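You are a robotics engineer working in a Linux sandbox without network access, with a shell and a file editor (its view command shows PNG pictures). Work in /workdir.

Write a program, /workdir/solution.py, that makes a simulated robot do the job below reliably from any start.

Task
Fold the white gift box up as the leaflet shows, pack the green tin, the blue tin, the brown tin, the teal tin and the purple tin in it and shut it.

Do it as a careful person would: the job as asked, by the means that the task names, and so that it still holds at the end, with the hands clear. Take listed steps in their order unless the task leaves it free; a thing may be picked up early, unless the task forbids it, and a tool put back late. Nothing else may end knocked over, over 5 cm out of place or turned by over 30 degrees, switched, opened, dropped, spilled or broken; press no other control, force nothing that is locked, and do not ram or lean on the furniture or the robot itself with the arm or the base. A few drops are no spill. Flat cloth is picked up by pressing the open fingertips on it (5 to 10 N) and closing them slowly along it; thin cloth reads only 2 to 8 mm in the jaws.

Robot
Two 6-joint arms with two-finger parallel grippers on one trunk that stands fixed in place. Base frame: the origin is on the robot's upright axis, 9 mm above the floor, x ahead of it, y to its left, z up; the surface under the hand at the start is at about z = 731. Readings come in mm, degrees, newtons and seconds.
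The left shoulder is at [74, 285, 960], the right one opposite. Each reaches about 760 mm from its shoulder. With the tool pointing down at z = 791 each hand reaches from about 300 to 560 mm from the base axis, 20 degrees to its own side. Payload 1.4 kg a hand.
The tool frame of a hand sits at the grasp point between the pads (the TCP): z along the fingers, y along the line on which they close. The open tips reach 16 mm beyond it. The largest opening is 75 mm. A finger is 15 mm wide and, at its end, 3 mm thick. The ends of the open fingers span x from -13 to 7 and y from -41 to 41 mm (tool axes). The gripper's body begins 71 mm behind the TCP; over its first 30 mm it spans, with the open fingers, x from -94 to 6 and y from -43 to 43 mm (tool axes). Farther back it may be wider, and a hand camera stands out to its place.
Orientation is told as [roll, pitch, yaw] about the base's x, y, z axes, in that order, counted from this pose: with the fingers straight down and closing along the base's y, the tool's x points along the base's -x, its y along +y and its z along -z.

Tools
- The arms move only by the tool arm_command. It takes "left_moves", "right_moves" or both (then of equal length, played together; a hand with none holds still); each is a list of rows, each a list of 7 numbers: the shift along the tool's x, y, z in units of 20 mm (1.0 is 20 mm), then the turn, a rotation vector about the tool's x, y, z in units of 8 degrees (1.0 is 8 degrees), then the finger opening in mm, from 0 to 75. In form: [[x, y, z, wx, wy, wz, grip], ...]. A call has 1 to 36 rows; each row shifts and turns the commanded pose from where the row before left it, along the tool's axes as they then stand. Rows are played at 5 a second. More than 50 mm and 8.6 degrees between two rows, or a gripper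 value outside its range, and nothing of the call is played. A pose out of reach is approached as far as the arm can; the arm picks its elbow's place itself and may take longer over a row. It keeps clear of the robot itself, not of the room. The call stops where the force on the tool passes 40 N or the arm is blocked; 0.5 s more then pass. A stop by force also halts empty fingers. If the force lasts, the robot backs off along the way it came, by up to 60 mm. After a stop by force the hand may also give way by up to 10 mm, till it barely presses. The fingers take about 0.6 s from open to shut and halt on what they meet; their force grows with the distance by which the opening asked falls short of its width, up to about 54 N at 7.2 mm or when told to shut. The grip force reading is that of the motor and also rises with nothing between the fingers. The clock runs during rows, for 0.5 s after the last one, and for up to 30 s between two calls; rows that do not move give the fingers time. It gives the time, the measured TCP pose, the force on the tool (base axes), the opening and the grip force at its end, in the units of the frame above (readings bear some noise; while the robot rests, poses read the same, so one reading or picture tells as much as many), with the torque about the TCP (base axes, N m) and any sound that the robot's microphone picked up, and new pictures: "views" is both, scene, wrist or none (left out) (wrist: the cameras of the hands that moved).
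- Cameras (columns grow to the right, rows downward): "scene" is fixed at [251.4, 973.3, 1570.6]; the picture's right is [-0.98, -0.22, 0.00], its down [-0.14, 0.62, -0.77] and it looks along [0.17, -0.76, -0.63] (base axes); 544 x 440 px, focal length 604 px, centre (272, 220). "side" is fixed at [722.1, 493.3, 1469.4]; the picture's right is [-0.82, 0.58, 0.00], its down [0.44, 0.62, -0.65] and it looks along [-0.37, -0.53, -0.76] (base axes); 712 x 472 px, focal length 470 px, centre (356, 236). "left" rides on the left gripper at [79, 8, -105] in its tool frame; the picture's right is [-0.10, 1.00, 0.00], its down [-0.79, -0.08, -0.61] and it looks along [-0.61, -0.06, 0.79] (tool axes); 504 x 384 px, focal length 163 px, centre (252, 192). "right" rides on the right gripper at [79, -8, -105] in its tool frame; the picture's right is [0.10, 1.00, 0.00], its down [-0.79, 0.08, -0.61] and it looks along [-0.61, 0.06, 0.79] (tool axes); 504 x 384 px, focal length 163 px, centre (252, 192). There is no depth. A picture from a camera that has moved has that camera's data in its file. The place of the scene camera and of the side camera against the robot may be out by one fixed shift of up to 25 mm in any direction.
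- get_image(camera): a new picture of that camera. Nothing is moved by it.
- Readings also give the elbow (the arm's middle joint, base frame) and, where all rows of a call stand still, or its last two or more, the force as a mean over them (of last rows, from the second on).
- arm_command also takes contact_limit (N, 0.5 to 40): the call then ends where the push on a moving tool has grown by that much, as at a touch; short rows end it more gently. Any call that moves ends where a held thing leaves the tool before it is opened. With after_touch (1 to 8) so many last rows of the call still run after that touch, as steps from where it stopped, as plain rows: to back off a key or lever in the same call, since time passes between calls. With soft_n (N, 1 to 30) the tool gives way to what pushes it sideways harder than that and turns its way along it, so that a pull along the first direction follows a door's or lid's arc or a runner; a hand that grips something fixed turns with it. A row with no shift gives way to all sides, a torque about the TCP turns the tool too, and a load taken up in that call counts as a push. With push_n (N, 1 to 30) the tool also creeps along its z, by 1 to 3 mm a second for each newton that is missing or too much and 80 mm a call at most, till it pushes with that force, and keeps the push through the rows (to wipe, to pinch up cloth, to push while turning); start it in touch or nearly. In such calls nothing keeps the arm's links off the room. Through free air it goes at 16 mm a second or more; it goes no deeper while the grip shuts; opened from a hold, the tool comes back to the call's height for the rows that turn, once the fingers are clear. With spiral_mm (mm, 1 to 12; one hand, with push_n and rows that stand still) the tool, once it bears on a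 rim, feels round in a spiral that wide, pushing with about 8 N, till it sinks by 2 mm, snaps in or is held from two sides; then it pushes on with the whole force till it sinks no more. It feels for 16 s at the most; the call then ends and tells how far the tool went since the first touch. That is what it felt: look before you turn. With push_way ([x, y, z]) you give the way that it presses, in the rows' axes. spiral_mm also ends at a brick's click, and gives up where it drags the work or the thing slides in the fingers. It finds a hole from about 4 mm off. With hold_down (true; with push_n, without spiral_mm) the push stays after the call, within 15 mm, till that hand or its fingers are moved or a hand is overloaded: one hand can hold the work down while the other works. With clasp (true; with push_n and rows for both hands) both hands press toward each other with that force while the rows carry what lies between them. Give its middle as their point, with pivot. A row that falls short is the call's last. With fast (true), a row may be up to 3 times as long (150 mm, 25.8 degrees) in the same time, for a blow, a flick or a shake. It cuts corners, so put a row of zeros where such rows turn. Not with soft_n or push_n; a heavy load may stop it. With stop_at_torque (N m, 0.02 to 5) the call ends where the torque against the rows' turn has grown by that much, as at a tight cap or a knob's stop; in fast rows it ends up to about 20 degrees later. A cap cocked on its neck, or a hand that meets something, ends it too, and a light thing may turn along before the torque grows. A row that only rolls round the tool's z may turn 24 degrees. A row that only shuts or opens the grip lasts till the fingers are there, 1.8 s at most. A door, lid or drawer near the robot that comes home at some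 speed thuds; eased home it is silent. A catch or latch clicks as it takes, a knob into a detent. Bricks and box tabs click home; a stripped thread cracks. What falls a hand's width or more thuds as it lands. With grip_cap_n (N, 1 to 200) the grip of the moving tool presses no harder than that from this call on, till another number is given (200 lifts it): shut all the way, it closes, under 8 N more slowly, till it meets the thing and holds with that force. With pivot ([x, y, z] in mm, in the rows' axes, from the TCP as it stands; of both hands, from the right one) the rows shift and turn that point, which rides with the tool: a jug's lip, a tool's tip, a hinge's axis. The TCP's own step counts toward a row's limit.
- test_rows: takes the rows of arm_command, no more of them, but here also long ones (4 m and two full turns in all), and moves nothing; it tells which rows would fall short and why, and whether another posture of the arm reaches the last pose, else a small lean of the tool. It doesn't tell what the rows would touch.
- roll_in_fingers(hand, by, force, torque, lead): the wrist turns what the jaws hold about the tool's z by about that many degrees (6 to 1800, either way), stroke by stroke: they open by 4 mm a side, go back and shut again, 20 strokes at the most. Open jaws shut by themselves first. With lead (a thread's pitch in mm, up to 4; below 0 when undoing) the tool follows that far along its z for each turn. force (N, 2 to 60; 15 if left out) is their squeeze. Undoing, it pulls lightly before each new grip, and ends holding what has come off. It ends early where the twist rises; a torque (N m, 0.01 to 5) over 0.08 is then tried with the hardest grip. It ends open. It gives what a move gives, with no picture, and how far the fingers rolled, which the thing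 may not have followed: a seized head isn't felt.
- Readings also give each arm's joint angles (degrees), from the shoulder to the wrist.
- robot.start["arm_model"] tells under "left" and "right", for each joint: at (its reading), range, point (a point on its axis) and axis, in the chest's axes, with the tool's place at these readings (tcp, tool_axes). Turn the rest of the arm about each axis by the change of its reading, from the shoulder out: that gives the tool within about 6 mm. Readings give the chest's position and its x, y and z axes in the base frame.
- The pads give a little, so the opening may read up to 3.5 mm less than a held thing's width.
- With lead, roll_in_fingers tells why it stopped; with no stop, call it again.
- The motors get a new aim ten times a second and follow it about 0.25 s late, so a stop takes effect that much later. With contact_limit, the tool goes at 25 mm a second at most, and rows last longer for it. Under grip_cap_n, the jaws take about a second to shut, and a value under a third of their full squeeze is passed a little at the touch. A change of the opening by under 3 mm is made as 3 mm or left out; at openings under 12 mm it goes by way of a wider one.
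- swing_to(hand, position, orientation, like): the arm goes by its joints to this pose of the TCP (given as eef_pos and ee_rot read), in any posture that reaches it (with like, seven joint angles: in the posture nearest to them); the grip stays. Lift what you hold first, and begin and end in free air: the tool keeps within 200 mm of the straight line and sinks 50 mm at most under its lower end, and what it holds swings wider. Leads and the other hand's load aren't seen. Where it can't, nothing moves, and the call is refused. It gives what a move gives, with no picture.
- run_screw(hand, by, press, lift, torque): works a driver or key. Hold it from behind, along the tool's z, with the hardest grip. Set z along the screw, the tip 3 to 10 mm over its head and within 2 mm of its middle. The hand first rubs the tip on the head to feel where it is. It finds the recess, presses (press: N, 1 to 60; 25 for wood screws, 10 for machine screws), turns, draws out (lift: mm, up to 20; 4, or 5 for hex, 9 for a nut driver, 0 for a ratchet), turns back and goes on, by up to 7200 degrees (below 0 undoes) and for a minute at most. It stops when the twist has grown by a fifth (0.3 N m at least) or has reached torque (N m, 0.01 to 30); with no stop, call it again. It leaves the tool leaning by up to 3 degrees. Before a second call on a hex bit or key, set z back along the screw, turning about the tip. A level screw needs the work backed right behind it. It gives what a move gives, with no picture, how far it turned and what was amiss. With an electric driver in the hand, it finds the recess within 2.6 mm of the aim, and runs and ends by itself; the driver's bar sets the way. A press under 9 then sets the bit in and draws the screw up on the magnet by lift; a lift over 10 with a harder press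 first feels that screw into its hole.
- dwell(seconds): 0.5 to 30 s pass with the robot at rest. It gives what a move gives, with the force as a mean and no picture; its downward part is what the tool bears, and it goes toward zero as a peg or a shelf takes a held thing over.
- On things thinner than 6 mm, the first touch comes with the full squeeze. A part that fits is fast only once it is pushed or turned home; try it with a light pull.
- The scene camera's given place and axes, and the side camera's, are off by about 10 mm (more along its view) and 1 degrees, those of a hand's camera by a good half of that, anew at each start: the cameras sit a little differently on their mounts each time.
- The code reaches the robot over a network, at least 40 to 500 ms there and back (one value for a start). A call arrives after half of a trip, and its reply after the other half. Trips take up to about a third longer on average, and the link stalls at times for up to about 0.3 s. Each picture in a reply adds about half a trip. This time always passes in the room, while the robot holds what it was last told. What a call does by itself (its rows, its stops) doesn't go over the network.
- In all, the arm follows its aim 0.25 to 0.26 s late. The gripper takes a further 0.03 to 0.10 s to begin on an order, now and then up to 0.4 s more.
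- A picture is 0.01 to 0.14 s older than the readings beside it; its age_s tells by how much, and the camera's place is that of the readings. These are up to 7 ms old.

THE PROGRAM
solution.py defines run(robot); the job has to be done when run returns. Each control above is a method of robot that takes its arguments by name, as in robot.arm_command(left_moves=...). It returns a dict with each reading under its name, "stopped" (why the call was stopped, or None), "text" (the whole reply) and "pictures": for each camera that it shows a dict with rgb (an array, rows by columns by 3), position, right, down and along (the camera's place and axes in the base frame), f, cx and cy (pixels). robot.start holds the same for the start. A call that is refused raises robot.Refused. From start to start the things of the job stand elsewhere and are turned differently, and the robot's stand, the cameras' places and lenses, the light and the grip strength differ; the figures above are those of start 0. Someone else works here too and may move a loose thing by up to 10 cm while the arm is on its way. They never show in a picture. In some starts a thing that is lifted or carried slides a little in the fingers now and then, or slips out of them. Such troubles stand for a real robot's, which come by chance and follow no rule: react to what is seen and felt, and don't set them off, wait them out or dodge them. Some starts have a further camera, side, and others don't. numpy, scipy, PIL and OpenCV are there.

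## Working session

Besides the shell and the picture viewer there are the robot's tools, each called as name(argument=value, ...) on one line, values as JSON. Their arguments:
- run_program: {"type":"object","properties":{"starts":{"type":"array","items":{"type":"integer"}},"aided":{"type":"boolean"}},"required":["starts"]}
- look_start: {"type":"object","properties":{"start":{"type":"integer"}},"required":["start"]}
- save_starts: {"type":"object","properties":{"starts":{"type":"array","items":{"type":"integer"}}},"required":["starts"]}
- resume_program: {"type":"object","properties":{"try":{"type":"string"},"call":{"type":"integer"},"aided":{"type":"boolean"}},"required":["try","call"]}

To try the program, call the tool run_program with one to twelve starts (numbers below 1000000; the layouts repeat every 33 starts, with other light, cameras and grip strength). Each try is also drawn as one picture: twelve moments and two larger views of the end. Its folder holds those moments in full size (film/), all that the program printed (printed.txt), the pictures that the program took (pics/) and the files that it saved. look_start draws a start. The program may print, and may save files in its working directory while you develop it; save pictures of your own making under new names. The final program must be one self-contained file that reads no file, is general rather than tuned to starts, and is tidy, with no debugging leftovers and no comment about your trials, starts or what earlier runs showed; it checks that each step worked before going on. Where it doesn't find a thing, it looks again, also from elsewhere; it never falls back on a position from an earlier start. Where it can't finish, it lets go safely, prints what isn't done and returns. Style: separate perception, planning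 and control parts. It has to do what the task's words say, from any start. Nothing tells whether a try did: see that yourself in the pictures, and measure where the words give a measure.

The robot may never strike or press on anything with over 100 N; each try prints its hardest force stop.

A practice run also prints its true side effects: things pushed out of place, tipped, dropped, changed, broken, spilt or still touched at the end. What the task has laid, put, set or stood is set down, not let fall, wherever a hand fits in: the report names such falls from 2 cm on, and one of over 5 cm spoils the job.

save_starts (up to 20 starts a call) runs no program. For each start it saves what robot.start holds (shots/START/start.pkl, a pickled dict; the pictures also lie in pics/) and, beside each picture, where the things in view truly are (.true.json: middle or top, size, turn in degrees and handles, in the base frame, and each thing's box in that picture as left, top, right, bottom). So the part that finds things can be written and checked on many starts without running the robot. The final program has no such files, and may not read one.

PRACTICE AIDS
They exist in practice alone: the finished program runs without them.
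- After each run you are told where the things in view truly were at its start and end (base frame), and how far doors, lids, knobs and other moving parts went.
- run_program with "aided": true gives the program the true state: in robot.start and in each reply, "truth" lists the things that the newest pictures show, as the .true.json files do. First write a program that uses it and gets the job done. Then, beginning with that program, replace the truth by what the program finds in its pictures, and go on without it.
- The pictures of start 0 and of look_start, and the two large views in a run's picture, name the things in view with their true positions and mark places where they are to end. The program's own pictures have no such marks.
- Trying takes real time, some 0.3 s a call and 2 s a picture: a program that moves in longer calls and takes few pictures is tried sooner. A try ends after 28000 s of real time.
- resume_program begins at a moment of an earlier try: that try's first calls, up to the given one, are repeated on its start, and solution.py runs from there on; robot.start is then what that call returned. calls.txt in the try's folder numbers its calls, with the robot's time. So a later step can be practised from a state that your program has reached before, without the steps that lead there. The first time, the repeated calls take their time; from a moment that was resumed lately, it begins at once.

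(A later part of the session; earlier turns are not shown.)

run_program(starts=[32,405,408,410,411,416,417,418,421,427])

```text
start 32: the program ran to its end; ended at 1865 s after 981 calls; force stops 0; side effects: none; picture: runs/135_start32/film.png
truly, at the start (base frame, mm): white gift box middle [481.0, 52.0, 740.0], turned 15.0 degrees; tin middle [330.0, -96.0, 752.0], turned -71.0 degrees; white gift box inside top [480.0, 54.0, 742.0], turned 15.0 degrees; tin middle [379.0, -198.0, 752.0], turned 4.0 degrees; tin middle [717.0, -91.0, 752.0], turned -62.0 degrees; tin middle [628.0, -161.0, 752.0], turned 120.0 degrees; tin middle [717.0, -3.0, 752.0], turned -96.0 degrees; white gift box left front ear middle [404.0, -94.0, 740.0], turned to 0.0 degrees (shut 90.0, open 0.0); white gift box left back ear middle [341.0, 136.0, 740.0], turned to 0.0 degrees (shut 90.0, open 0.0); white gift box left side middle [372.0, 22.0, 740.0], turned to 0.0 degrees (shut 90.0, open 0.0); white gift box left lid wing middle [319.0, 251.0, 740.0], turned to 0.0 degrees (shut 90.0, open 0.0); driftwood stick middle [452.0, -312.0, 747.0], turned -86.0 degrees; white gift box wall top middle [519.0, -86.0, 740.0], turned to 0.0 degrees (shut 90.0, open 0.0); white gift box back wall middle [449.0, 166.0, 740.0], turned to -0.0 degrees (shut 90.0, open 0.0); white gift box front wall middle [512.0, -62.0, 740.0], turned to -0.0 degrees (shut 90.0, open 0.0); white gift box inner wall middle [525.0, -109.0, 740.0], turned to 0.0 degrees (shut 90.0, open 0.0)
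truly, at the end (base frame, mm): driftwood stick middle [452.0, -312.0, 747.0], turned -86.0 degrees; driftwood stick middle [513.0, -320.0, 747.0], turned -85.0 degrees; drag knob middle [312.0, 674.0, 748.0], turned -83.0 degrees; new spool middle [411.0, 685.0, 759.0], turned -173.0 degrees; driftwood stick middle [570.0, -288.0, 747.0], turned -81.0 degrees; white gift box wall top middle [411.0, -78.0, 784.0], turned to 81.1 degrees (shut 90.0, open 0.0); stone tree base middle [598.0, -491.0, 868.0], turned -83.0 degrees; white gift box front wall middle [411.0, -82.0, 762.0], turned to 89.4 degrees (shut 90.0, open 0.0); white gift box inner wall middle [411.0, -74.0, 763.0], turned to 97.8 degrees (shut 90.0, open 0.0); white gift box lid flap middle [411.0, -70.0, 764.0], turned to 86.0 degrees (shut 90.0, open 0.0); driftwood stick middle [633.0, -316.0, 747.0], turned -89.0 degrees; corroded spool middle [541.0, 700.0, 759.0], turned -173.0 degrees; driftwood stick middle [691.0, -289.0, 747.0], turned -82.0 degrees
truly, parts that move: white gift box left front ear turns from 90 (shut) to 0 (open) degrees: 0 at the start, -5.1 to 139.5 on the way, 89.5 at the end; white gift box left back ear turns from 90 (shut) to 0 (open) degrees: 0 at the start, -5.1 to 143.8 on the way, 89.3 at the end; white gift box left side turns from 90 (shut) to 0 (open) degrees: 0 at the start, 0 to 136.8 on the way, 89.6 at the end; white gift box left lid wing turns from 90 (shut) to 0 (open) degrees: 0 at the start, 0 to 154.8 on the way, 91.8 at the end; white gift box wall top turns from 90 (shut) to 0 (open) degrees: 0 at the start, 0 to 116.1 on the way, 81.1 at the end; white gift box back wall turns from 90 (shut) to 0 (open) degrees: -0 at the start, -0 to 90.6 on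 the way, 87.1 at the end; white gift box front wall turns from 90 (shut) to 0 (open) degrees: -0 at the start, -0.1 to 90.7 on the way, 89.4 at the end; white gift box inner wall turns from 90 (shut) to 0 (open) degrees: 0 at the start, 0 to 107.5 on the way, 97.8 at the end

start 405: the program ran to its end; ended at 1937 s after 1120 calls; force stops 0; side effects: none; picture: runs/135_start405/film.png
truly, at the start (base frame, mm): white gift box middle [447.0, 173.0, 737.0], turned -11.0 degrees; tin middle [331.0, -97.0, 748.0], turned -47.0 degrees; white gift box inside top [447.0, 175.0, 738.0], turned -11.0 degrees; tin middle [488.0, -83.0, 748.0], turned -175.0 degrees; tin middle [561.0, -165.0, 748.0], turned -83.0 degrees; tin middle [692.0, -84.0, 748.0], turned -128.0 degrees; tin middle [702.0, 26.0, 748.0], turned 39.0 degrees; white gift box left front ear middle [312.0, 78.0, 737.0], turned to 0.0 degrees (shut 90.0, open 0.0); white gift box left side middle [336.0, 196.0, 737.0], turned to 0.0 degrees (shut 90.0, open 0.0); white gift box front wall middle [423.0, 57.0, 737.0], turned to -0.0 degrees (shut 90.0, open 0.0); driftwood stick middle [359.0, -305.0, 744.0], turned -94.0 degrees; white gift box wall top middle [418.0, 33.0, 737.0], turned to 0.0 degrees (shut 90.0, open 0.0); white gift box inner wall middle [414.0, 9.0, 737.0], turned to 0.0 degrees (shut 90.0, open 0.0); driftwood stick middle [418.0, -320.0, 744.0], turned -93.0 degrees; driftwood stick middle [479.0, -296.0, 744.0], turned -89.0 degrees; white gift box left back ear middle [359.0, 311.0, 737.0], turned to 0.0 degrees (shut 90.0, open 0.0)
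truly, at the end (base frame, mm): driftwood stick middle [359.0, -305.0, 744.0], turned -94.0 degrees; driftwood stick middle [418.0, -320.0, 744.0], turned -93.0 degrees; driftwood stick middle [479.0, -296.0, 744.0], turned -89.0 degrees; stone tree base middle [482.0, -501.0, 865.0], turned -91.0 degrees; driftwood stick middle [538.0, -332.0, 744.0], turned -97.0 degrees; white gift box back wall middle [403.0, 127.0, 759.0], turned to 88.5 degrees (shut 90.0, open 0.0); driftwood stick middle [598.0, -312.0, 744.0], turned -90.0 degrees; white gift box wall top middle [413.0, -63.0, 781.0], turned to 80.9 degrees (shut 90.0, open 0.0); white gift box left lid wing middle [321.0, 30.0, 760.0], turned to 91.8 degrees (shut 90.0, open 0.0); white gift box left side middle [316.0, 25.0, 759.0], turned to 89.4 degrees (shut 90.0, open 0.0); white gift box lid middle [407.0, 36.0, 777.0], turned to 93.5 degrees (shut 90.0, open 0.0); white gift box front wall middle [413.0, -67.0, 759.0], turned to 89.4 degrees (shut 90.0, open 0.0); white gift box inner wall middle [412.0, -60.0, 760.0], turned to 98.0 degrees (shut 90.0, open 0.0); driftwood stick middle [530.0, -656.0, 744.0], turned -86.0 degrees; drag knob middle [343.0, 690.0, 745.0], turned -91.0 degrees; white gift box right side middle [499.0, 35.0, 759.0], turned to 89.4 degrees (shut 90.0, open 0.0)
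truly, parts that move: white gift box left front ear turns from 90 (shut) to 0 (open) degrees: 0 at the start, -8.2 to 136.5 on the way, 89.9 at the end; white gift box left side turns from 90 (shut) to 0 (open) degrees: 0 at the start, 0 to 138.3 on the way, 89.4 at the end; white gift box front wall turns from 90 (shut) to 0 (open) degrees: -0 at the start, -0.2 to 90.8 on the way, 89.4 at the end; white gift box wall top turns from 90 (shut) to 0 (open) degrees: 0 at the start, -0.1 to 122.8 on the way, 80.9 at the end; white gift box inner wall turns from 90 (shut) to 0 (open) degrees: 0 at the start, 0 to 105.3 on the way, 98 at the end; white gift box left back ear turns from 90 (shut) to 0 (open) degrees: 0 at the start, -8.2 to 135.5 on the way, 91.1 at the end; white gift box lid turns from 90 (shut) to 0 (open) degrees: 0 at the start, -1.2 to 93.5 on the way, 93.5 at the end; white gift box back wall turns from 90 (shut) to 0 (open) degrees: -0 at the start, -0 to 90.6 on the way, 88.5 at the end
packing the purple tin: the purple tin isn't where it should be

start 408: the program ran to its end; ended at 1716 s after 938 calls; force stops 0; side effects: none; picture: runs/135_start408/film.png
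truly, at the start (base frame, mm): white gift box middle [357.0, 147.0, 743.0], turned -24.0 degrees; tin middle [239.0, -73.0, 754.0], turned -10.0 degrees; white gift box inside top [358.0, 149.0, 744.0], turned -24.0 degrees; tin middle [594.0, -212.0, 754.0], turned -2.0 degrees; tin middle [507.0, -73.0, 754.0], turned -31.0 degrees; tin middle [447.0, -189.0, 754.0], turned -25.0 degrees; tin middle [602.0, -115.0, 754.0], turned -107.0 degrees; white gift box front wall middle [308.0, 39.0, 743.0], turned to -0.0 degrees (shut 90.0, open 0.0); white gift box wall top middle [298.0, 17.0, 743.0], turned to 0.0 degrees (shut 90.0, open 0.0); white gift box inner wall middle [288.0, -6.0, 743.0], turned to 0.0 degrees (shut 90.0, open 0.0); white gift box left front ear middle [205.0, 84.0, 743.0], turned to 0.0 degrees (shut 90.0, open 0.0); white gift box left side middle [254.0, 194.0, 743.0], turned to 0.0 degrees (shut 90.0, open 0.0); white gift box right front ear middle [410.0, -9.0, 743.0], turned to 0.0 degrees (shut 90.0, open 0.0); driftwood stick middle [257.0, -330.0, 750.0], turned -102.0 degrees; white gift box right side middle [460.0, 100.0, 743.0], turned to 0.0 degrees (shut 90.0, open 0.0); driftwood stick middle [313.0, -354.0, 750.0], turned -101.0 degrees
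truly, at the end (base frame, mm): driftwood stick middle [313.0, -354.0, 750.0], turned -101.0 degrees; driftwood stick middle [377.0, -339.0, 750.0], turned -97.0 degrees; driftwood stick middle [430.0, -383.0, 750.0], turned -105.0 degrees; driftwood stick middle [257.0, -330.0, 750.0], turned -102.0 degrees; driftwood stick middle [493.0, -372.0, 750.0], turned -98.0 degrees; stone tree base middle [349.0, -542.0, 871.0], turned -99.0 degrees; new spool middle [486.0, 641.0, 761.0], turned 171.0 degrees; drag knob middle [388.0, 657.0, 751.0], turned -99.0 degrees; white gift box back wall middle [415.0, 155.0, 765.0], turned to 87.2 degrees (shut 90.0, open 0.0); leaflet middle [610.0, -583.0, 874.0], turned -99.0 degrees; corroded spool middle [615.0, 621.0, 761.0], turned 171.0 degrees; white gift box wall top middle [418.0, -37.0, 787.0], turned to 79.8 degrees (shut 90.0, open 0.0); white gift box front wall middle [418.0, -40.0, 765.0], turned to 89.4 degrees (shut 90.0, open 0.0); leaflet middle [696.0, 189.0, 874.0], turned -103.0 degrees; white gift box inner wall middle [418.0, -33.0, 766.0], turned to 99.1 degrees (shut 90.0, open 0.0); driftwood stick middle [374.0, -703.0, 750.0], turned -94.0 degrees
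truly, parts that move: white gift box front wall turns from 90 (shut) to 0 (open) degrees: -0 at the start, -0.1 to 90.9 on the way, 89.4 at the end; white gift box wall top turns from 90 (shut) to 0 (open) degrees: 0 at the start, 0 to 114.8 on the way, 79.8 at the end; white gift box inner wall turns from 90 (shut) to 0 (open) degrees: 0 at the start, 0 to 106.9 on the way, 99.1 at the end; white gift box left front ear turns from 90 (shut) to 0 (open) degrees: 0 at the start, -1 to 137.8 on the way, 89.5 at the end; white gift box left side turns from 90 (shut) to 0 (open) degrees: 0 at the start, 0 to 136.5 on the way, 89.5 at the end; white gift box right front ear turns from 90 (shut) to 0 (open) degrees: 0 at the start, -1.5 to 143.4 on the way, 89.5 at the end; white gift box right side turns from 90 (shut) to 0 (open) degrees: 0 at the start, 0 to 136.3 on the way, 89.5 at the end; white gift box back wall turns from 90 (shut) to 0 (open) degrees: -0 at the start, -0 to 90.6 on the way, 87.2 at the end
rolling the front wall over: something is in the way

start 410: the program ran to its end; ended at 1611 s after 941 calls; force stops 1, the hardest at 40 N; side effects: none; picture: runs/135_start410/film.png
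truly, at the start (base frame, mm): white gift box middle [323.0, 41.0, 735.0], turned 13.0 degrees; tin middle [549.0, -232.0, 746.0], turned 150.0 degrees; white gift box inside top [323.0, 43.0, 736.0], turned 13.0 degrees; tin middle [298.0, -249.0, 746.0], turned -148.0 degrees; tin middle [445.0, -188.0, 746.0], turned 1.0 degrees; tin middle [611.0, -139.0, 746.0], turned 53.0 degrees; tin middle [472.0, -290.0, 746.0], turned 2.0 degrees; white gift box left side middle [213.0, 16.0, 735.0], turned to 0.0 degrees (shut 90.0, open 0.0); driftwood stick middle [301.0, -421.0, 742.0], turned -91.0 degrees; white gift box back wall middle [297.0, 157.0, 735.0], turned to -0.0 degrees (shut 90.0, open 0.0); white gift box left back ear middle [187.0, 131.0, 735.0], turned to 0.0 degrees (shut 90.0, open 0.0); white gift box inner wall middle [360.0, -122.0, 735.0], turned to 0.0 degrees (shut 90.0, open 0.0); driftwood stick middle [420.0, -407.0, 742.0], turned -86.0 degrees; driftwood stick middle [361.0, -434.0, 742.0], turned -90.0 degrees; white gift box front wall middle [349.0, -74.0, 735.0], turned to -0.0 degrees (shut 90.0, open 0.0); white gift box left front ear middle [240.0, -101.0, 735.0], turned to 0.0 degrees (shut 90.0, open 0.0)
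truly, at the end (base frame, mm): driftwood stick middle [301.0, -421.0, 742.0], turned -91.0 degrees; driftwood stick middle [361.0, -434.0, 742.0], turned -90.0 degrees; driftwood stick middle [420.0, -407.0, 742.0], turned -86.0 degrees; driftwood stick middle [482.0, -440.0, 742.0], turned -94.0 degrees; driftwood stick middle [541.0, -418.0, 742.0], turned -87.0 degrees; stone tree base middle [432.0, -612.0, 863.0], turned -88.0 degrees; white gift box back wall middle [399.0, 129.0, 756.0], turned to 88.0 degrees (shut 90.0, open 0.0); white gift box wall top middle [404.0, -62.0, 778.0], turned to 81.5 degrees (shut 90.0, open 0.0); white gift box front wall middle [404.0, -65.0, 756.0], turned to 89.4 degrees (shut 90.0, open 0.0); white gift box inner wall middle [403.0, -58.0, 758.0], turned to 97.5 degrees (shut 90.0, open 0.0); leaflet middle [653.0, 199.0, 866.0], turned -91.0 degrees; white gift box lid middle [401.0, 38.0, 774.0], turned to 94.1 degrees (shut 90.0, open 0.0); white gift box left lid wing middle [315.0, 34.0, 758.0], turned to 92.1 degrees (shut 90.0, open 0.0); white gift box left side middle [310.0, 29.0, 756.0], turned to 89.4 degrees (shut 90.0, open 0.0)
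truly, parts that move: white gift box left side turns from 90 (shut) to 0 (open) degrees: 0 at the start, 0 to 136.4 on the way, 89.4 at the end; white gift box back wall turns from 90 (shut) to 0 (open) degrees: -0 at the start, -0 to 90.6 on the way, 88 at the end; white gift box left back ear turns from 90 (shut) to 0 (open) degrees: 0 at the start, -1.2 to 132 on the way, 89.4 at the end; white gift box inner wall turns from 90 (shut) to 0 (open) degrees: 0 at the start, 0 to 104 on the way, 97.5 at the end; white gift box front wall turns from 90 (shut) to 0 (open) degrees: -0 at the start, -0.1 to 90.7 on the way, 89.4 at the end; white gift box left front ear turns from 90 (shut) to 0 (open) degrees: 0 at the start, -4.3 to 136.1 on the way, 89.5 at the end; white gift box lid turns from 90 (shut) to 0 (open) degrees: 0 at the start, -1.8 to 94.1 on the way, 94.1 at the end; white gift box left lid wing turns from 90 (shut) to 0 (open) degrees: 0 at the start, 0 to 154.5 on the way, 92.1 at the end
raising the front wall: stopped in row 2 (left hand): the force on the tool passed its limit at 40 N (the readings are from after the stop); the commanded pose is now the measured one
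raising the front wall: left hand would fall short: row 6, 7 (row 6: joint 4 at its end (1 is at the shoulder); short by 9.0 mm and 0.0 degrees; no clear posture reaches the last pose from here; it does with the tool turned by [13.0, -7.0, 2.0] degrees about the base axes)

start 411: the program ran to its end; ended at 1496 s after 888 calls; force stops 0; side effects: none; picture: runs/135_start411/film.png
truly, at the start (base frame, mm): white gift box middle [464.0, 189.0, 742.0], turned 3.0 degrees; tin middle [369.0, -190.0, 754.0], turned -50.0 degrees; white gift box inside top [463.0, 191.0, 744.0], turned 3.0 degrees; tin middle [488.0, -169.0, 754.0], turned 14.0 degrees; tin middle [726.0, -231.0, 754.0], turned -73.0 degrees; tin middle [514.0, -67.0, 754.0], turned 177.0 degrees; tin middle [660.0, -47.0, 754.0], turned 119.0 degrees; driftwood stick middle [399.0, -368.0, 749.0], turned -88.0 degrees; driftwood stick middle [459.0, -378.0, 749.0], turned -87.0 degrees; driftwood stick middle [517.0, -348.0, 749.0], turned -83.0 degrees; white gift box left front ear middle [357.0, 64.0, 742.0], turned to -0.0 degrees (shut 90.0, open 0.0); white gift box left side middle [351.0, 184.0, 742.0], turned to 0.0 degrees (shut 90.0, open 0.0); white gift box inner wall middle [472.0, 22.0, 742.0], turned to 0.0 degrees (shut 90.0, open 0.0); driftwood stick middle [580.0, -378.0, 749.0], turned -91.0 degrees; white gift box wall top middle [471.0, 46.0, 742.0], turned to 0.0 degrees (shut 90.0, open 0.0); white gift box front wall middle [469.0, 71.0, 742.0], turned to -0.0 degrees (shut 90.0, open 0.0)
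truly, at the end (base frame, mm): driftwood stick middle [399.0, -368.0, 749.0], turned -88.0 degrees; driftwood stick middle [459.0, -378.0, 749.0], turned -87.0 degrees; driftwood stick middle [517.0, -348.0, 749.0], turned -83.0 degrees; new spool middle [387.0, 629.0, 761.0], turned -175.0 degrees; drag knob middle [288.0, 621.0, 750.0], turned -85.0 degrees; driftwood stick middle [580.0, -378.0, 749.0], turned -91.0 degrees; stone tree base middle [540.0, -552.0, 870.0], turned -85.0 degrees; white gift box back wall middle [417.0, 145.0, 764.0], turned to 87.8 degrees (shut 90.0, open 0.0); corroded spool middle [517.0, 641.0, 761.0], turned -175.0 degrees; driftwood stick middle [638.0, -353.0, 749.0], turned -84.0 degrees; white gift box wall top middle [420.0, -46.0, 786.0], turned to 80.9 degrees (shut 90.0, open 0.0); white gift box front wall middle [420.0, -49.0, 764.0], turned to 89.4 degrees (shut 90.0, open 0.0); white gift box inner wall middle [420.0, -42.0, 765.0], turned to 98.0 degrees (shut 90.0, open 0.0); white gift box lid middle [419.0, 54.0, 782.0], turned to 94.2 degrees (shut 90.0, open 0.0); white gift box left lid wing middle [332.0, 50.0, 765.0], turned to 91.7 degrees (shut 90.0, open 0.0); white gift box left side middle [327.0, 46.0, 764.0], turned to 89.4 degrees (shut 90.0, open 0.0)
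truly, parts that move: white gift box left front ear turns from 90 (shut) to 0 (open) degrees: -0 at the start, -4.1 to 136.1 on the way, 89.5 at the end; white gift box left side turns from 90 (shut) to 0 (open) degrees: 0 at the start, 0 to 136.3 on the way, 89.4 at the end; white gift box inner wall turns from 90 (shut) to 0 (open) degrees: 0 at the start, -0.1 to 106.2 on the way, 98 at the end; white gift box wall top turns from 90 (shut) to 0 (open) degrees: 0 at the start, 0 to 112.2 on the way, 80.9 at the end; white gift box front wall turns from 90 (shut) to 0 (open) degrees: -0 at the start, -0.1 to 90.8 on the way, 89.4 at the end; white gift box lid turns from 90 (shut) to 0 (open) degrees: 0 at the start, -1.4 to 94.2 on the way, 94.2 at the end; white gift box back wall turns from 90 (shut) to 0 (open) degrees: 0 at the start, 0 to 90.6 on the way, 87.8 at the end; white gift box left lid wing turns from 90 (shut) to 0 (open) degrees: 0 at the start, 0 to 154.6 on the way, 91.7 at the end

start 416: the program ran to its end; ended at 1955 s after 1080 calls; force stops 0; side effects: none; picture: runs/135_start416/film.png
truly, at the start (base frame, mm): white gift box middle [362.0, 14.0, 741.0], turned 16.0 degrees; tin middle [401.0, -287.0, 753.0], turned -101.0 degrees; white gift box inside top [361.0, 15.0, 743.0], turned 16.0 degrees; tin middle [213.0, -246.0, 753.0], turned -81.0 degrees; tin middle [290.0, -235.0, 753.0], turned -1.0 degrees; tin middle [598.0, -341.0, 753.0], turned -48.0 degrees; tin middle [499.0, -233.0, 753.0], turned 147.0 degrees; white gift box left side middle [253.0, -18.0, 741.0], turned to 0.0 degrees (shut 90.0, open 0.0); white gift box left front ear middle [287.0, -133.0, 741.0], turned to 0.0 degrees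 (shut 90.0, open 0.0); driftwood stick middle [345.0, -477.0, 748.0], turned -96.0 degrees; white gift box left back ear middle [220.0, 95.0, 741.0], turned to 0.0 degrees (shut 90.0, open 0.0); driftwood stick middle [225.0, -470.0, 748.0], turned -101.0 degrees; driftwood stick middle [282.0, -493.0, 748.0], turned -100.0 degrees; white gift box front wall middle [395.0, -100.0, 741.0], turned to -0.0 degrees (shut 90.0, open 0.0); white gift box wall top middle [402.0, -124.0, 741.0], turned to 0.0 degrees (shut 90.0, open 0.0); white gift box back wall middle [329.0, 127.0, 741.0], turned to -0.0 degrees (shut 90.0, open 0.0)
truly, at the end (base frame, mm): white gift box inside top [401.0, 26.0, 743.0], turned 2.0 degrees; driftwood stick middle [345.0, -477.0, 748.0], turned -96.0 degrees; drag knob middle [340.0, 518.0, 749.0], turned -98.0 degrees; driftwood stick middle [282.0, -493.0, 748.0], turned -100.0 degrees; driftwood stick middle [225.0, -470.0, 748.0], turned -101.0 degrees; driftwood stick middle [400.0, -520.0, 748.0], turned -104.0 degrees; new spool middle [439.0, 504.0, 760.0], turned 172.0 degrees; driftwood stick middle [462.0, -509.0, 748.0], turned -97.0 degrees; white gift box wall top middle [405.0, -69.0, 785.0], turned to 81.0 degrees (shut 90.0, open 0.0); white gift box front wall middle [405.0, -72.0, 763.0], turned to 89.4 degrees (shut 90.0, open 0.0); white gift box inner wall middle [405.0, -65.0, 764.0], turned to 98.0 degrees (shut 90.0, open 0.0); stone tree base middle [322.0, -681.0, 869.0], turned -98.0 degrees; corroded spool middle [567.0, 486.0, 760.0], turned 172.0 degrees; white gift box back wall middle [398.0, 121.0, 763.0], turned to 89.5 degrees (shut 90.0, open 0.0)
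truly, parts that move: white gift box left side turns from 90 (shut) to 0 (open) degrees: 0 at the start, 0 to 136.4 on the way, 89.3 at the end; white gift box left front ear turns from 90 (shut) to 0 (open) degrees: 0 at the start, -4.3 to 136.5 on the way, 89.5 at the end; white gift box left back ear turns from 90 (shut) to 0 (open) degrees: 0 at the start, -4.2 to 138.8 on the way, 89.5 at the end; white gift box front wall turns from 90 (shut) to 0 (open) degrees: -0 at the start, -0 to 90.8 on the way, 89.4 at the end; white gift box wall top turns from 90 (shut) to 0 (open) degrees: 0 at the start, -0.1 to 111.3 on the way, 81 at the end; white gift box back wall turns from 90 (shut) to 0 (open) degrees: -0 at the start, -0 to 90.6 on the way, 89.5 at the end; white gift box lid turns from 90 (shut) to 0 (open) degrees: 0 at the start, -1.6 to 92.5 on the way, 92.5 at the end; white gift box left lid wing turns from 90 (shut) to 0 (open) degrees: 0 at the start, 0 to 155.4 on the way, 92.9 at the end
packing the blue tin: right hand would fall short: row 3 (row 3: the arm would meet the robot's body; short by 10.0 mm and 0.0 degrees; no clear posture reaches the last pose from here; it does with the tool turned by [-11.0, 10.0, 0.0] degrees about the base axes)

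start 417: the program ran to its end; ended at 2386 s after 1281 calls; force stops 0; side effects: none; picture: runs/135_start417/film.png
truly, at the start (base frame, mm): white gift box middle [487.0, -22.0, 738.0], turned -10.0 degrees; tin middle [285.0, -341.0, 750.0], turned 8.0 degrees; white gift box inside top [488.0, -20.0, 740.0], turned -10.0 degrees; tin middle [584.0, -299.0, 750.0], turned -34.0 degrees; tin middle [329.0, -237.0, 750.0], turned -134.0 degrees; tin middle [434.0, -314.0, 750.0], turned 79.0 degrees; tin middle [688.0, -346.0, 750.0], turned 173.0 degrees; white gift box left side middle [376.0, -2.0, 738.0], turned to 0.0 degrees (shut 90.0, open 0.0); white gift box left front ear middle [355.0, -121.0, 738.0], turned to -0.0 degrees (shut 90.0, open 0.0); white gift box left back ear middle [397.0, 114.0, 738.0], turned to 0.0 degrees (shut 90.0, open 0.0); white gift box inner wall middle [458.0, -187.0, 738.0], turned to 0.0 degrees (shut 90.0, open 0.0); white gift box wall top middle [462.0, -163.0, 738.0], turned to 0.0 degrees (shut 90.0, open 0.0); white gift box front wall middle [467.0, -138.0, 738.0], turned to -0.0 degrees (shut 90.0, open 0.0); driftwood stick middle [297.0, -488.0, 746.0], turned -105.0 degrees; white gift box back wall middle [508.0, 95.0, 738.0], turned to -0.0 degrees (shut 90.0, open 0.0); driftwood stick middle [352.0, -515.0, 745.0], turned -104.0 degrees
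truly, at the end (base frame, mm): white gift box middle [409.0, 19.0, 738.0], turned 41.0 degrees; tin middle [285.0, -341.0, 750.0], turned 8.0 degrees; white gift box inside top [408.0, 20.0, 740.0], turned 41.0 degrees; tin middle [584.0, -299.0, 750.0], turned -34.0 degrees; tin middle [329.0, -237.0, 750.0], turned -134.0 degrees; tin middle [434.0, -314.0, 750.0], turned 79.0 degrees; tin middle [688.0, -346.0, 750.0], turned 173.0 degrees; white gift box lid flap middle [236.0, 217.0, 915.0], turned to -1.4 degrees (shut 90.0, open 0.0); white gift box right lid wing middle [355.0, 211.0, 847.0], turned to 94.2 degrees (shut 90.0, open 0.0); white gift box lid middle [283.0, 163.0, 834.0], turned to 11.5 degrees (shut 90.0, open 0.0); driftwood stick middle [297.0, -488.0, 746.0], turned -105.0 degrees; white gift box left lid wing middle [204.0, 96.0, 836.0], turned to 1.1 degrees (shut 90.0, open 0.0); driftwood stick middle [352.0, -515.0, 745.0], turned -104.0 degrees; driftwood stick middle [416.0, -504.0, 745.0], turned -100.0 degrees; white gift box right back ear middle [397.0, 135.0, 760.0], turned to 84.8 degrees (shut 90.0, open 0.0); white gift box back wall middle [334.0, 104.0, 752.0], turned to 37.4 degrees (shut 90.0, open 0.0)
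truly, parts that move: white gift box left side turns from 90 (shut) to 0 (open) degrees: 0 at the start, 0 to 136 on the way, 89.6 at the end; white gift box left front ear turns from 90 (shut) to 0 (open) degrees: -0 at the start, -3.4 to 136.8 on the way, 89.5 at the end; white gift box left back ear turns from 90 (shut) to 0 (open) degrees: 0 at the start, -3.4 to 137.7 on the way, 84.8 at the end; white gift box inner wall turns from 90 (shut) to 0 (open) degrees: 0 at the start, 0 to 106.9 on the way, 85.6 at the end; white gift box wall top turns from 90 (shut) to 0 (open) degrees: 0 at the start, 0 to 111.7 on the way, 93.5 at the end; white gift box front wall turns from 90 (shut) to 0 (open) degrees: -0 at the start, -0 to 90.7 on the way, 89.3 at the end; white gift box back wall turns from 90 (shut) to 0 (open) degrees: -0 at the start, -0 to 90.6 on the way, 37.4 at the end; white gift box lid turns from 90 (shut) to 0 (open) degrees: 0 at the start, -1.6 to 30.6 on the way, 11.5 at the end
loosening the lid: the two hands can't get there together
folding wing+: there is nothing between the fingers
loosening the lid: the two hands can't get there together
raising the back wall: stopped in row 17 (right hand): the arm was blocked; the commanded pose is now the measured one
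loosening the lid: the two hands can't get there together
raising the back wall: stopped in row 7 (right hand): the arm was blocked (hand on something outside); the commanded pose is now the measured one
loosening the lid: the two hands can't get there together
loosening the lid: the two hands can't get there together
folding wing+: there is nothing between the fingers
Not done from folding wing+ on: the fold doesn't hold

start 418: the program ran to its end; ended at 2147 s after 1023 calls; force stops 0; side effects: none; picture: runs/135_start418/film.png
truly, at the start (base frame, mm): white gift box middle [322.0, 139.0, 741.0], turned 1.0 degrees; tin middle [240.0, -118.0, 752.0], turned -93.0 degrees; white gift box inside top [322.0, 141.0, 742.0], turned 1.0 degrees; tin middle [351.0, -114.0, 752.0], turned -90.0 degrees; tin middle [485.0, -83.0, 752.0], turned -74.0 degrees; tin middle [601.0, -118.0, 752.0], turned 95.0 degrees; tin middle [555.0, 6.0, 752.0], turned 65.0 degrees; white gift box left side middle [209.0, 138.0, 741.0], turned to 0.0 degrees (shut 90.0, open 0.0); white gift box left front ear middle [211.0, 17.0, 741.0], turned to 0.0 degrees (shut 90.0, open 0.0); white gift box front wall middle [324.0, 21.0, 741.0], turned to -0.0 degrees (shut 90.0, open 0.0); white gift box inner wall middle [324.0, -29.0, 741.0], turned to 0.0 degrees (shut 90.0, open 0.0); white gift box wall top middle [324.0, -4.0, 741.0], turned to 0.0 degrees (shut 90.0, open 0.0); driftwood stick middle [338.0, -321.0, 748.0], turned -88.0 degrees; driftwood stick middle [399.0, -331.0, 748.0], turned -87.0 degrees; white gift box right side middle [436.0, 140.0, 741.0], turned to 0.0 degrees (shut 90.0, open 0.0); white gift box right front ear middle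 [437.0, 20.0, 741.0], turned to 0.0 degrees (shut 90.0, open 0.0)
truly, at the end (base frame, mm): white gift box inside top [396.0, 52.0, 742.0], turned -2.0 degrees; driftwood stick middle [338.0, -321.0, 748.0], turned -88.0 degrees; driftwood stick middle [399.0, -331.0, 748.0], turned -87.0 degrees; driftwood stick middle [457.0, -300.0, 748.0], turned -83.0 degrees; white gift box back wall middle [398.0, 148.0, 763.0], turned to 87.5 degrees (shut 90.0, open 0.0); stone tree base middle [480.0, -504.0, 869.0], turned -85.0 degrees; driftwood stick middle [519.0, -330.0, 748.0], turned -91.0 degrees; driftwood stick middle [577.0, -305.0, 748.0], turned -84.0 degrees; white gift box lid middle [396.0, 57.0, 781.0], turned to 94.4 degrees (shut 90.0, open 0.0); white gift box left lid wing middle [310.0, 57.0, 764.0], turned to 92.6 degrees (shut 90.0, open 0.0); white gift box left side middle [304.0, 53.0, 763.0], turned to 89.9 degrees (shut 90.0, open 0.0); leaflet middle [661.0, 329.0, 872.0], turned -84.0 degrees; white gift box wall top middle [393.0, -43.0, 785.0], turned to 82.1 degrees (shut 90.0, open 0.0); white gift box right lid wing middle [482.0, 53.0, 764.0], turned to 91.0 degrees (shut 90.0, open 0.0); white gift box front wall middle [393.0, -46.0, 763.0], turned to 89.4 degrees (shut 90.0, open 0.0); white gift box right side middle [487.0, 48.0, 763.0], turned to 89.5 degrees (shut 90.0, open 0.0)
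truly, parts that move: white gift box left side turns from 90 (shut) to 0 (open) degrees: 0 at the start, 0 to 141.4 on the way, 89.9 at the end; white gift box left front ear turns from 90 (shut) to 0 (open) degrees: 0 at the start, -14.7 to 141.2 on the way, 89.5 at the end; white gift box front wall turns from 90 (shut) to 0 (open) degrees: -0 at the start, -0.2 to 90.7 on the way, 89.4 at the end; white gift box inner wall turns from 90 (shut) to 0 (open) degrees: 0 at the start, -0.2 to 108.8 on the way, 96.9 at the end; white gift box wall top turns from 90 (shut) to 0 (open) degrees: 0 at the start, -0.1 to 124.8 on the way, 82.1 at the end; white gift box right side turns from 90 (shut) to 0 (open) degrees: 0 at the start, 0 to 136.9 on the way, 89.5 at the end; white gift box right front ear turns from 90 (shut) to 0 (open) degrees: 0 at the start, -4.5 to 138.7 on the way, 89.5 at the end; white gift box lid turns from 90 (shut) to 0 (open) degrees: 0 at the start, -1.7 to 94.4 on the way, 94.4 at the end
packing the brown tin: stopped in row 5 (right hand): the held thing left the tool; the commanded pose is now the measured one

start 421: the program ran to its end; ended at 2093 s after 1086 calls; force stops 0; side effects: none; picture: runs/135_start421/film.png
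truly, at the start (base frame, mm): white gift box middle [487.0, 22.0, 739.0], turned -2.0 degrees; tin middle [337.0, -190.0, 751.0], turned 140.0 degrees; white gift box inside top [487.0, 23.0, 741.0], turned -2.0 degrees; tin middle [285.0, -89.0, 751.0], turned -124.0 degrees; tin middle [594.0, -215.0, 751.0], turned 119.0 degrees; tin middle [739.0, -100.0, 751.0], turned -51.0 degrees; tin middle [686.0, -282.0, 751.0], turned -92.0 degrees; white gift box left side middle [374.0, 25.0, 739.0], turned to 0.0 degrees (shut 90.0, open 0.0); white gift box left back ear middle [378.0, 142.0, 739.0], turned to 0.0 degrees (shut 90.0, open 0.0); white gift box left front ear middle [371.0, -95.0, 739.0], turned to -0.0 degrees (shut 90.0, open 0.0); driftwood stick middle [333.0, -360.0, 746.0], turned -101.0 degrees; white gift box inner wall middle [482.0, -146.0, 739.0], turned to 0.0 degrees (shut 90.0, open 0.0); white gift box wall top middle [483.0, -121.0, 739.0], turned to 0.0 degrees (shut 90.0, open 0.0); white gift box front wall middle [484.0, -97.0, 739.0], turned to -0.0 degrees (shut 90.0, open 0.0); white gift box back wall middle [491.0, 140.0, 739.0], turned to -0.0 degrees (shut 90.0, open 0.0); driftwood stick middle [390.0, -384.0, 746.0], turned -100.0 degrees
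truly, at the end (base frame, mm): white gift box inside top [385.0, 42.0, 741.0], turned 1.0 degrees; driftwood stick middle [333.0, -360.0, 746.0], turned -101.0 degrees; driftwood stick middle [390.0, -384.0, 746.0], turned -100.0 degrees; driftwood stick middle [453.0, -368.0, 746.0], turned -96.0 degrees; driftwood stick middle [507.0, -411.0, 746.0], turned -104.0 degrees; stone tree base middle [428.0, -572.0, 867.0], turned -98.0 degrees; driftwood stick middle [570.0, -400.0, 746.0], turned -97.0 degrees; drag knob middle [454.0, 628.0, 747.0], turned -98.0 degrees; white gift box back wall middle [383.0, 137.0, 761.0], turned to 87.8 degrees (shut 90.0, open 0.0); white gift box wall top middle [387.0, -54.0, 782.0], turned to 89.2 degrees (shut 90.0, open 0.0); white gift box front wall middle [387.0, -57.0, 761.0], turned to 89.3 degrees (shut 90.0, open 0.0); white gift box inner wall middle [387.0, -50.0, 761.0], turned to 89.9 degrees (shut 90.0, open 0.0); white gift box lid flap middle [387.0, -45.0, 758.0], turned to 85.4 degrees (shut 90.0, open 0.0); new spool middle [553.0, 613.0, 758.0], turned 172.0 degrees; white gift box left side middle [293.0, 38.0, 761.0], turned to 89.4 degrees (shut 90.0, open 0.0); white gift box lid middle [385.0, 47.0, 779.0], turned to 94.3 degrees (shut 90.0, open 0.0)
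truly, parts that move: white gift box left side turns from 90 (shut) to 0 (open) degrees: 0 at the start, 0 to 138.8 on the way, 89.4 at the end; white gift box left back ear turns from 90 (shut) to 0 (open) degrees: 0 at the start, -9.2 to 135.3 on the way, 89.4 at the end; white gift box left front ear turns from 90 (shut) to 0 (open) degrees: -0 at the start, -9.2 to 136.1 on the way, 89.5 at the end; white gift box inner wall turns from 90 (shut) to 0 (open) degrees: 0 at the start, -0.4 to 109.9 on the way, 89.9 at the end; white gift box wall top turns from 90 (shut) to 0 (open) degrees: 0 at the start, -1 to 97.4 on the way, 89.2 at the end; white gift box front wall turns from 90 (shut) to 0 (open) degrees: -0 at the start, -0 to 90.8 on the way, 89.3 at the end; white gift box back wall turns from 90 (shut) to 0 (open) degrees: -0 at the start, -0.3 to 90.6 on the way, 87.8 at the end; white gift box lid turns from 90 (shut) to 0 (open) degrees: 0 at the start, 0 to 94.3 on the way, 94.3 at the end
packing the purple tin: the purple tin isn't where it should be

start 427: the program ran to its end; ended at 1984 s after 1030 calls; force stops 0; side effects: none; picture: runs/135_start427/film.png
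truly, at the start (base frame, mm): white gift box middle [416.0, 241.0, 733.0], turned 38.0 degrees; tin middle [428.0, -57.0, 745.0], turned 12.0 degrees; white gift box inside top [415.0, 243.0, 735.0], turned 38.0 degrees; tin middle [328.0, -68.0, 745.0], turned 100.0 degrees; tin middle [664.0, 49.0, 745.0], turned 164.0 degrees; tin middle [335.0, 24.0, 745.0], turned 119.0 degrees; tin middle [675.0, 181.0, 745.0], turned 81.0 degrees; white gift box left side middle [327.0, 171.0, 733.0], turned to 0.0 degrees (shut 90.0, open 0.0); white gift box left back ear middle [254.0, 264.0, 733.0], turned to 0.0 degrees (shut 90.0, open 0.0); white gift box left front ear middle [401.0, 77.0, 733.0], turned to 0.0 degrees (shut 90.0, open 0.0); white gift box back wall middle [342.0, 334.0, 733.0], turned to -0.0 degrees (shut 90.0, open 0.0); driftwood stick middle [419.0, -216.0, 740.0], turned -80.0 degrees; white gift box left lid wing middle [189.0, 361.0, 733.0], turned to 0.0 degrees (shut 90.0, open 0.0); white gift box front wall middle [489.0, 148.0, 733.0], turned to -0.0 degrees (shut 90.0, open 0.0); driftwood stick middle [480.0, -217.0, 740.0], turned -79.0 degrees; white gift box lid middle [272.0, 423.0, 733.0], turned to 0.0 degrees (shut 90.0, open 0.0)
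truly, at the end (base frame, mm): driftwood stick middle [419.0, -216.0, 740.0], turned -80.0 degrees; driftwood stick middle [480.0, -217.0, 740.0], turned -79.0 degrees; leaflet middle [638.0, 474.0, 864.0], turned -75.0 degrees; stone tree base middle [584.0, -378.0, 861.0], turned -77.0 degrees; white gift box back wall middle [418.0, 120.0, 755.0], turned to 87.4 degrees (shut 90.0, open 0.0); driftwood stick middle [533.0, -179.0, 740.0], turned -77.0 degrees; white gift box wall top middle [419.0, -71.0, 777.0], turned to 83.0 degrees (shut 90.0, open 0.0); white gift box front wall middle [420.0, -74.0, 755.0], turned to 89.4 degrees (shut 90.0, open 0.0); white gift box inner wall middle [419.0, -67.0, 756.0], turned to 96.0 degrees (shut 90.0, open 0.0); driftwood stick middle [599.0, -200.0, 740.0], turned -83.0 degrees; white gift box lid middle [419.0, 30.0, 773.0], turned to 94.6 degrees (shut 90.0, open 0.0); new spool middle [266.0, 770.0, 752.0], turned -167.0 degrees; white gift box left lid wing middle [332.0, 27.0, 756.0], turned to 91.8 degrees (shut 90.0, open 0.0); driftwood stick middle [668.0, -517.0, 740.0], turned -72.0 degrees; white gift box left side middle [327.0, 22.0, 755.0], turned to 89.6 degrees (shut 90.0, open 0.0)
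truly, parts that move: white gift box left side turns from 90 (shut) to 0 (open) degrees: 0 at the start, 0 to 136.3 on the way, 89.6 at the end; white gift box left back ear turns from 90 (shut) to 0 (open) degrees: 0 at the start, -4.1 to 142.8 on the way, 89.3 at the end; white gift box left front ear turns from 90 (shut) to 0 (open) degrees: 0 at the start, -4.1 to 134.6 on the way, 89.5 at the end; white gift box back wall turns from 90 (shut) to 0 (open) degrees: -0 at the start, -0 to 90.6 on the way, 87.4 at the end; white gift box left lid wing turns from 90 (shut) to 0 (open) degrees: 0 at the start, 0 to 154.9 on the way, 91.8 at the end; white gift box front wall turns from 90 (shut) to 0 (open) degrees: -0 at the start, -0 to 90.7 on the way, 89.4 at the end; white gift box lid turns from 90 (shut) to 0 (open) degrees: 0 at the start, -1.7 to 94.6 on the way, 94.6 at the end; white gift box right lid wing turns from 90 (shut) to 0 (open) degrees: 0 at the start, 0 to 156.7 on the way, 93.8 at the end
```

```bash
cd /workdir && cat endv.py; ls runs/135_start417 runs/135_start417/pics | head -20; ls runs/135_start417/pics | wc -l; sed -n '500,503p' runs/135_start417/calls.txt | cut -c1-250; grep -n -i -E 'blocked|click' runs/135_start417/calls.txt | cut -c1-200
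```

```text
import sys,glob,json,os,re,numpy as np,cv2
rows=[]
for d in sorted(glob.glob(f'runs/{sys.argv[1]}*')):
    cam='side' if glob.glob(d+'/pics/*_side.png') else 'scene'
    fs=sorted(glob.glob(d+f'/pics/*_{cam}.png'),key=lambda f:int(os.path.basename(f).split('_')[0]))
    ims=[]
    for f in fs[-2:]:
        j=json.load(open(f[:-4]+'.json'));im=cv2.imread(f)
        if not ims and 0: print(j)
        ims.append((im,j))
    out=[]
    for im,j in ims:
        P=np.array([410,40,770.])-np.array(j['position']);r,dn,a=[np.array(j[k]) for k in('right','down','along')]
        z=P@a;u=j['cx']+j['f']*(P@r)/z;v=j['cy']+j['f']*(P@dn)/z;s=j['f']*230/z
        M=np.array([[150/s,0,150-u*150/s],[0,150/s,150-v*150/s]]);c=cv2.warpAffine(im,M,(300,300),flags=cv2.INTER_CUBIC)
        cv2.putText(c,d[5:],(3,14),0,.5,(0,255,255),1);out.append(c)
    rows.append(np.hstack(out))
while len(rows)%3: rows.append(0*rows[0])
cv2.imwrite('v/m.png',np.vstack([np.hstack(rows[i:i+3]) for i in range(0,len(rows),3)]))
runs/135_start417:
calls.txt
film
film.png
pics
printed.txt
solution.py

runs/135_start417/pics:
000_left.json
000_left.png
000_right.json
000_right.png
000_scene.json
000_scene.png
000_side.json
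000_side.png
007_left.json
007_left.png
008_right.json
562
500 983.9 s test_rows
501 985.6 s arm_command
502 985.8 s test_rows
503 990.2 s arm_command
```

View /workdir/runs/135_start417/film.png

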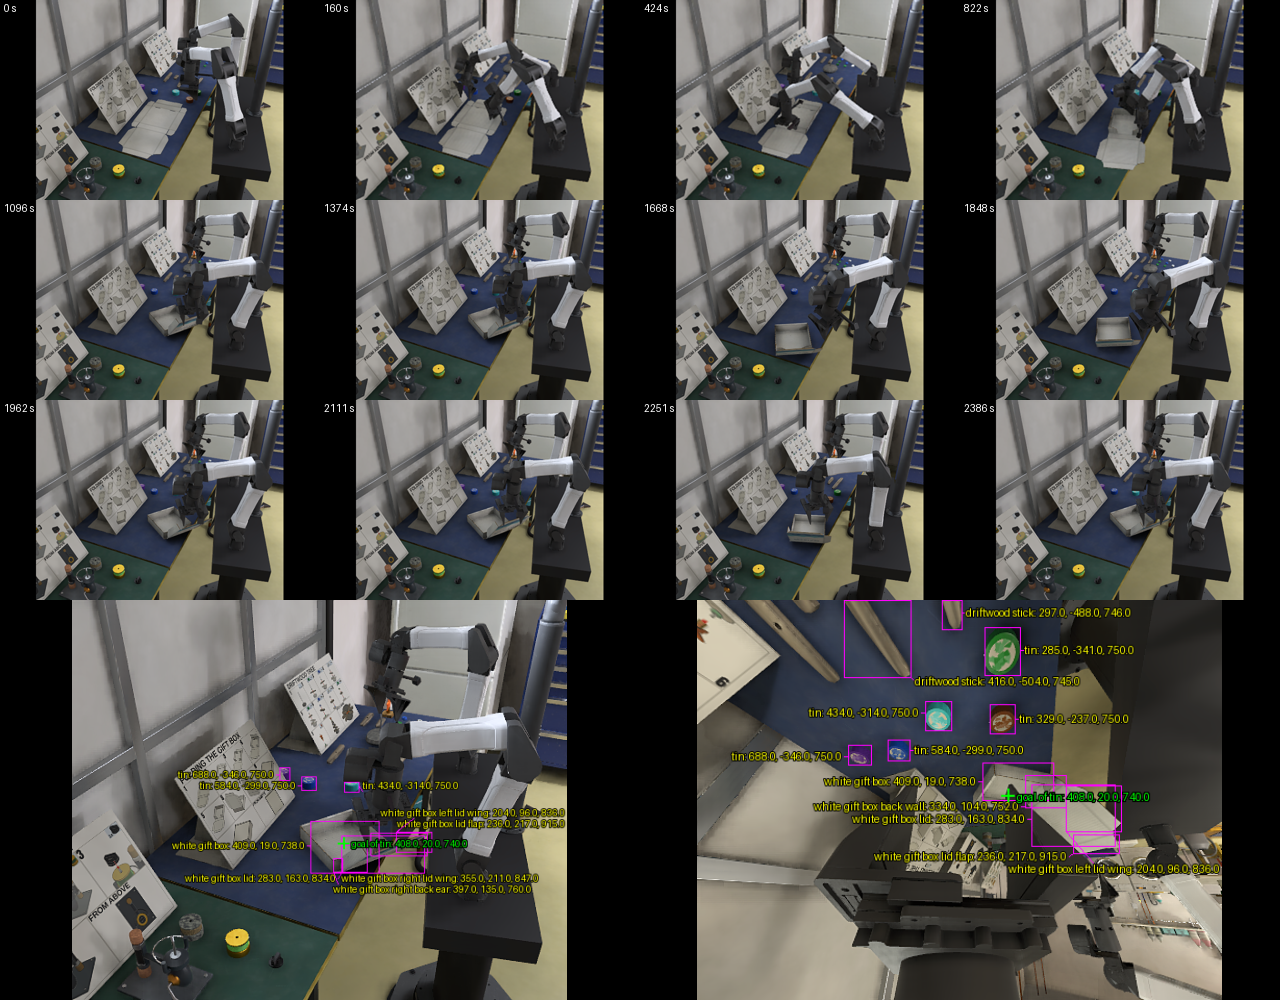

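```bash
cd /workdir && ls runs/135_start417/pics | grep side.png | sort -n | tr '\n' ' '; awk '$2>1000 && $2<1420 && /get_image/{printf "%s(%d) ",$1,$2}' runs/135_start417/calls.txt; python3 endv.py 135; cp v/m.png v/end135.png
```

```text
000_side.png 025_side.png 065_side.png 100_side.png 137_side.png 175_side.png 212_side.png 241_side.png 270_side.png 291_side.png 319_side.png 347_side.png 396_side.png 430_side.png 482_side.png 518_side.png 548_side.png 571_side.png 607_side.png 630_side.png 668_side.png 706_side.png 736_side.png 757_side.png 790_side.png 811_side.png 815_side.png 844_side.png 865_side.png 895_side.png 916_side.png 920_side.png 944_side.png 965_side.png 1000_side.png 1017_side.png 1021_side.png 1036_side.png 1057_side.png 1088_side.png 1109_side.png 1113_side.png 1142_side.png 1161_side.png 1194_side.png 1217_side.png 1221_side.png 1238_side.png 1267_side.png 1288_side.png 1322_side.png 514(1016) 531(1036) 532(1036) 533(1036) 534(1036) 537(1044) 544(1052) 566(1095) 567(1096) 568(1096) 569(1096) 572(1113) 589(1129) 590(1130) 591(1130) 592(1130) 595(1139) 602(1147) 626(1198) 627(1198) 628(1198) 629(1199) 632(1213) 639(1220) 663(1272) 664(1272) 665(1273) 666(1273) 669(1285) 676(1295) 692(1340) 693(1340) 694(1340) 695(1340) 698(1356) 713(1373) 714(1373) 715(1373) 716(1373) 719(1381) 726(1388) 
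```

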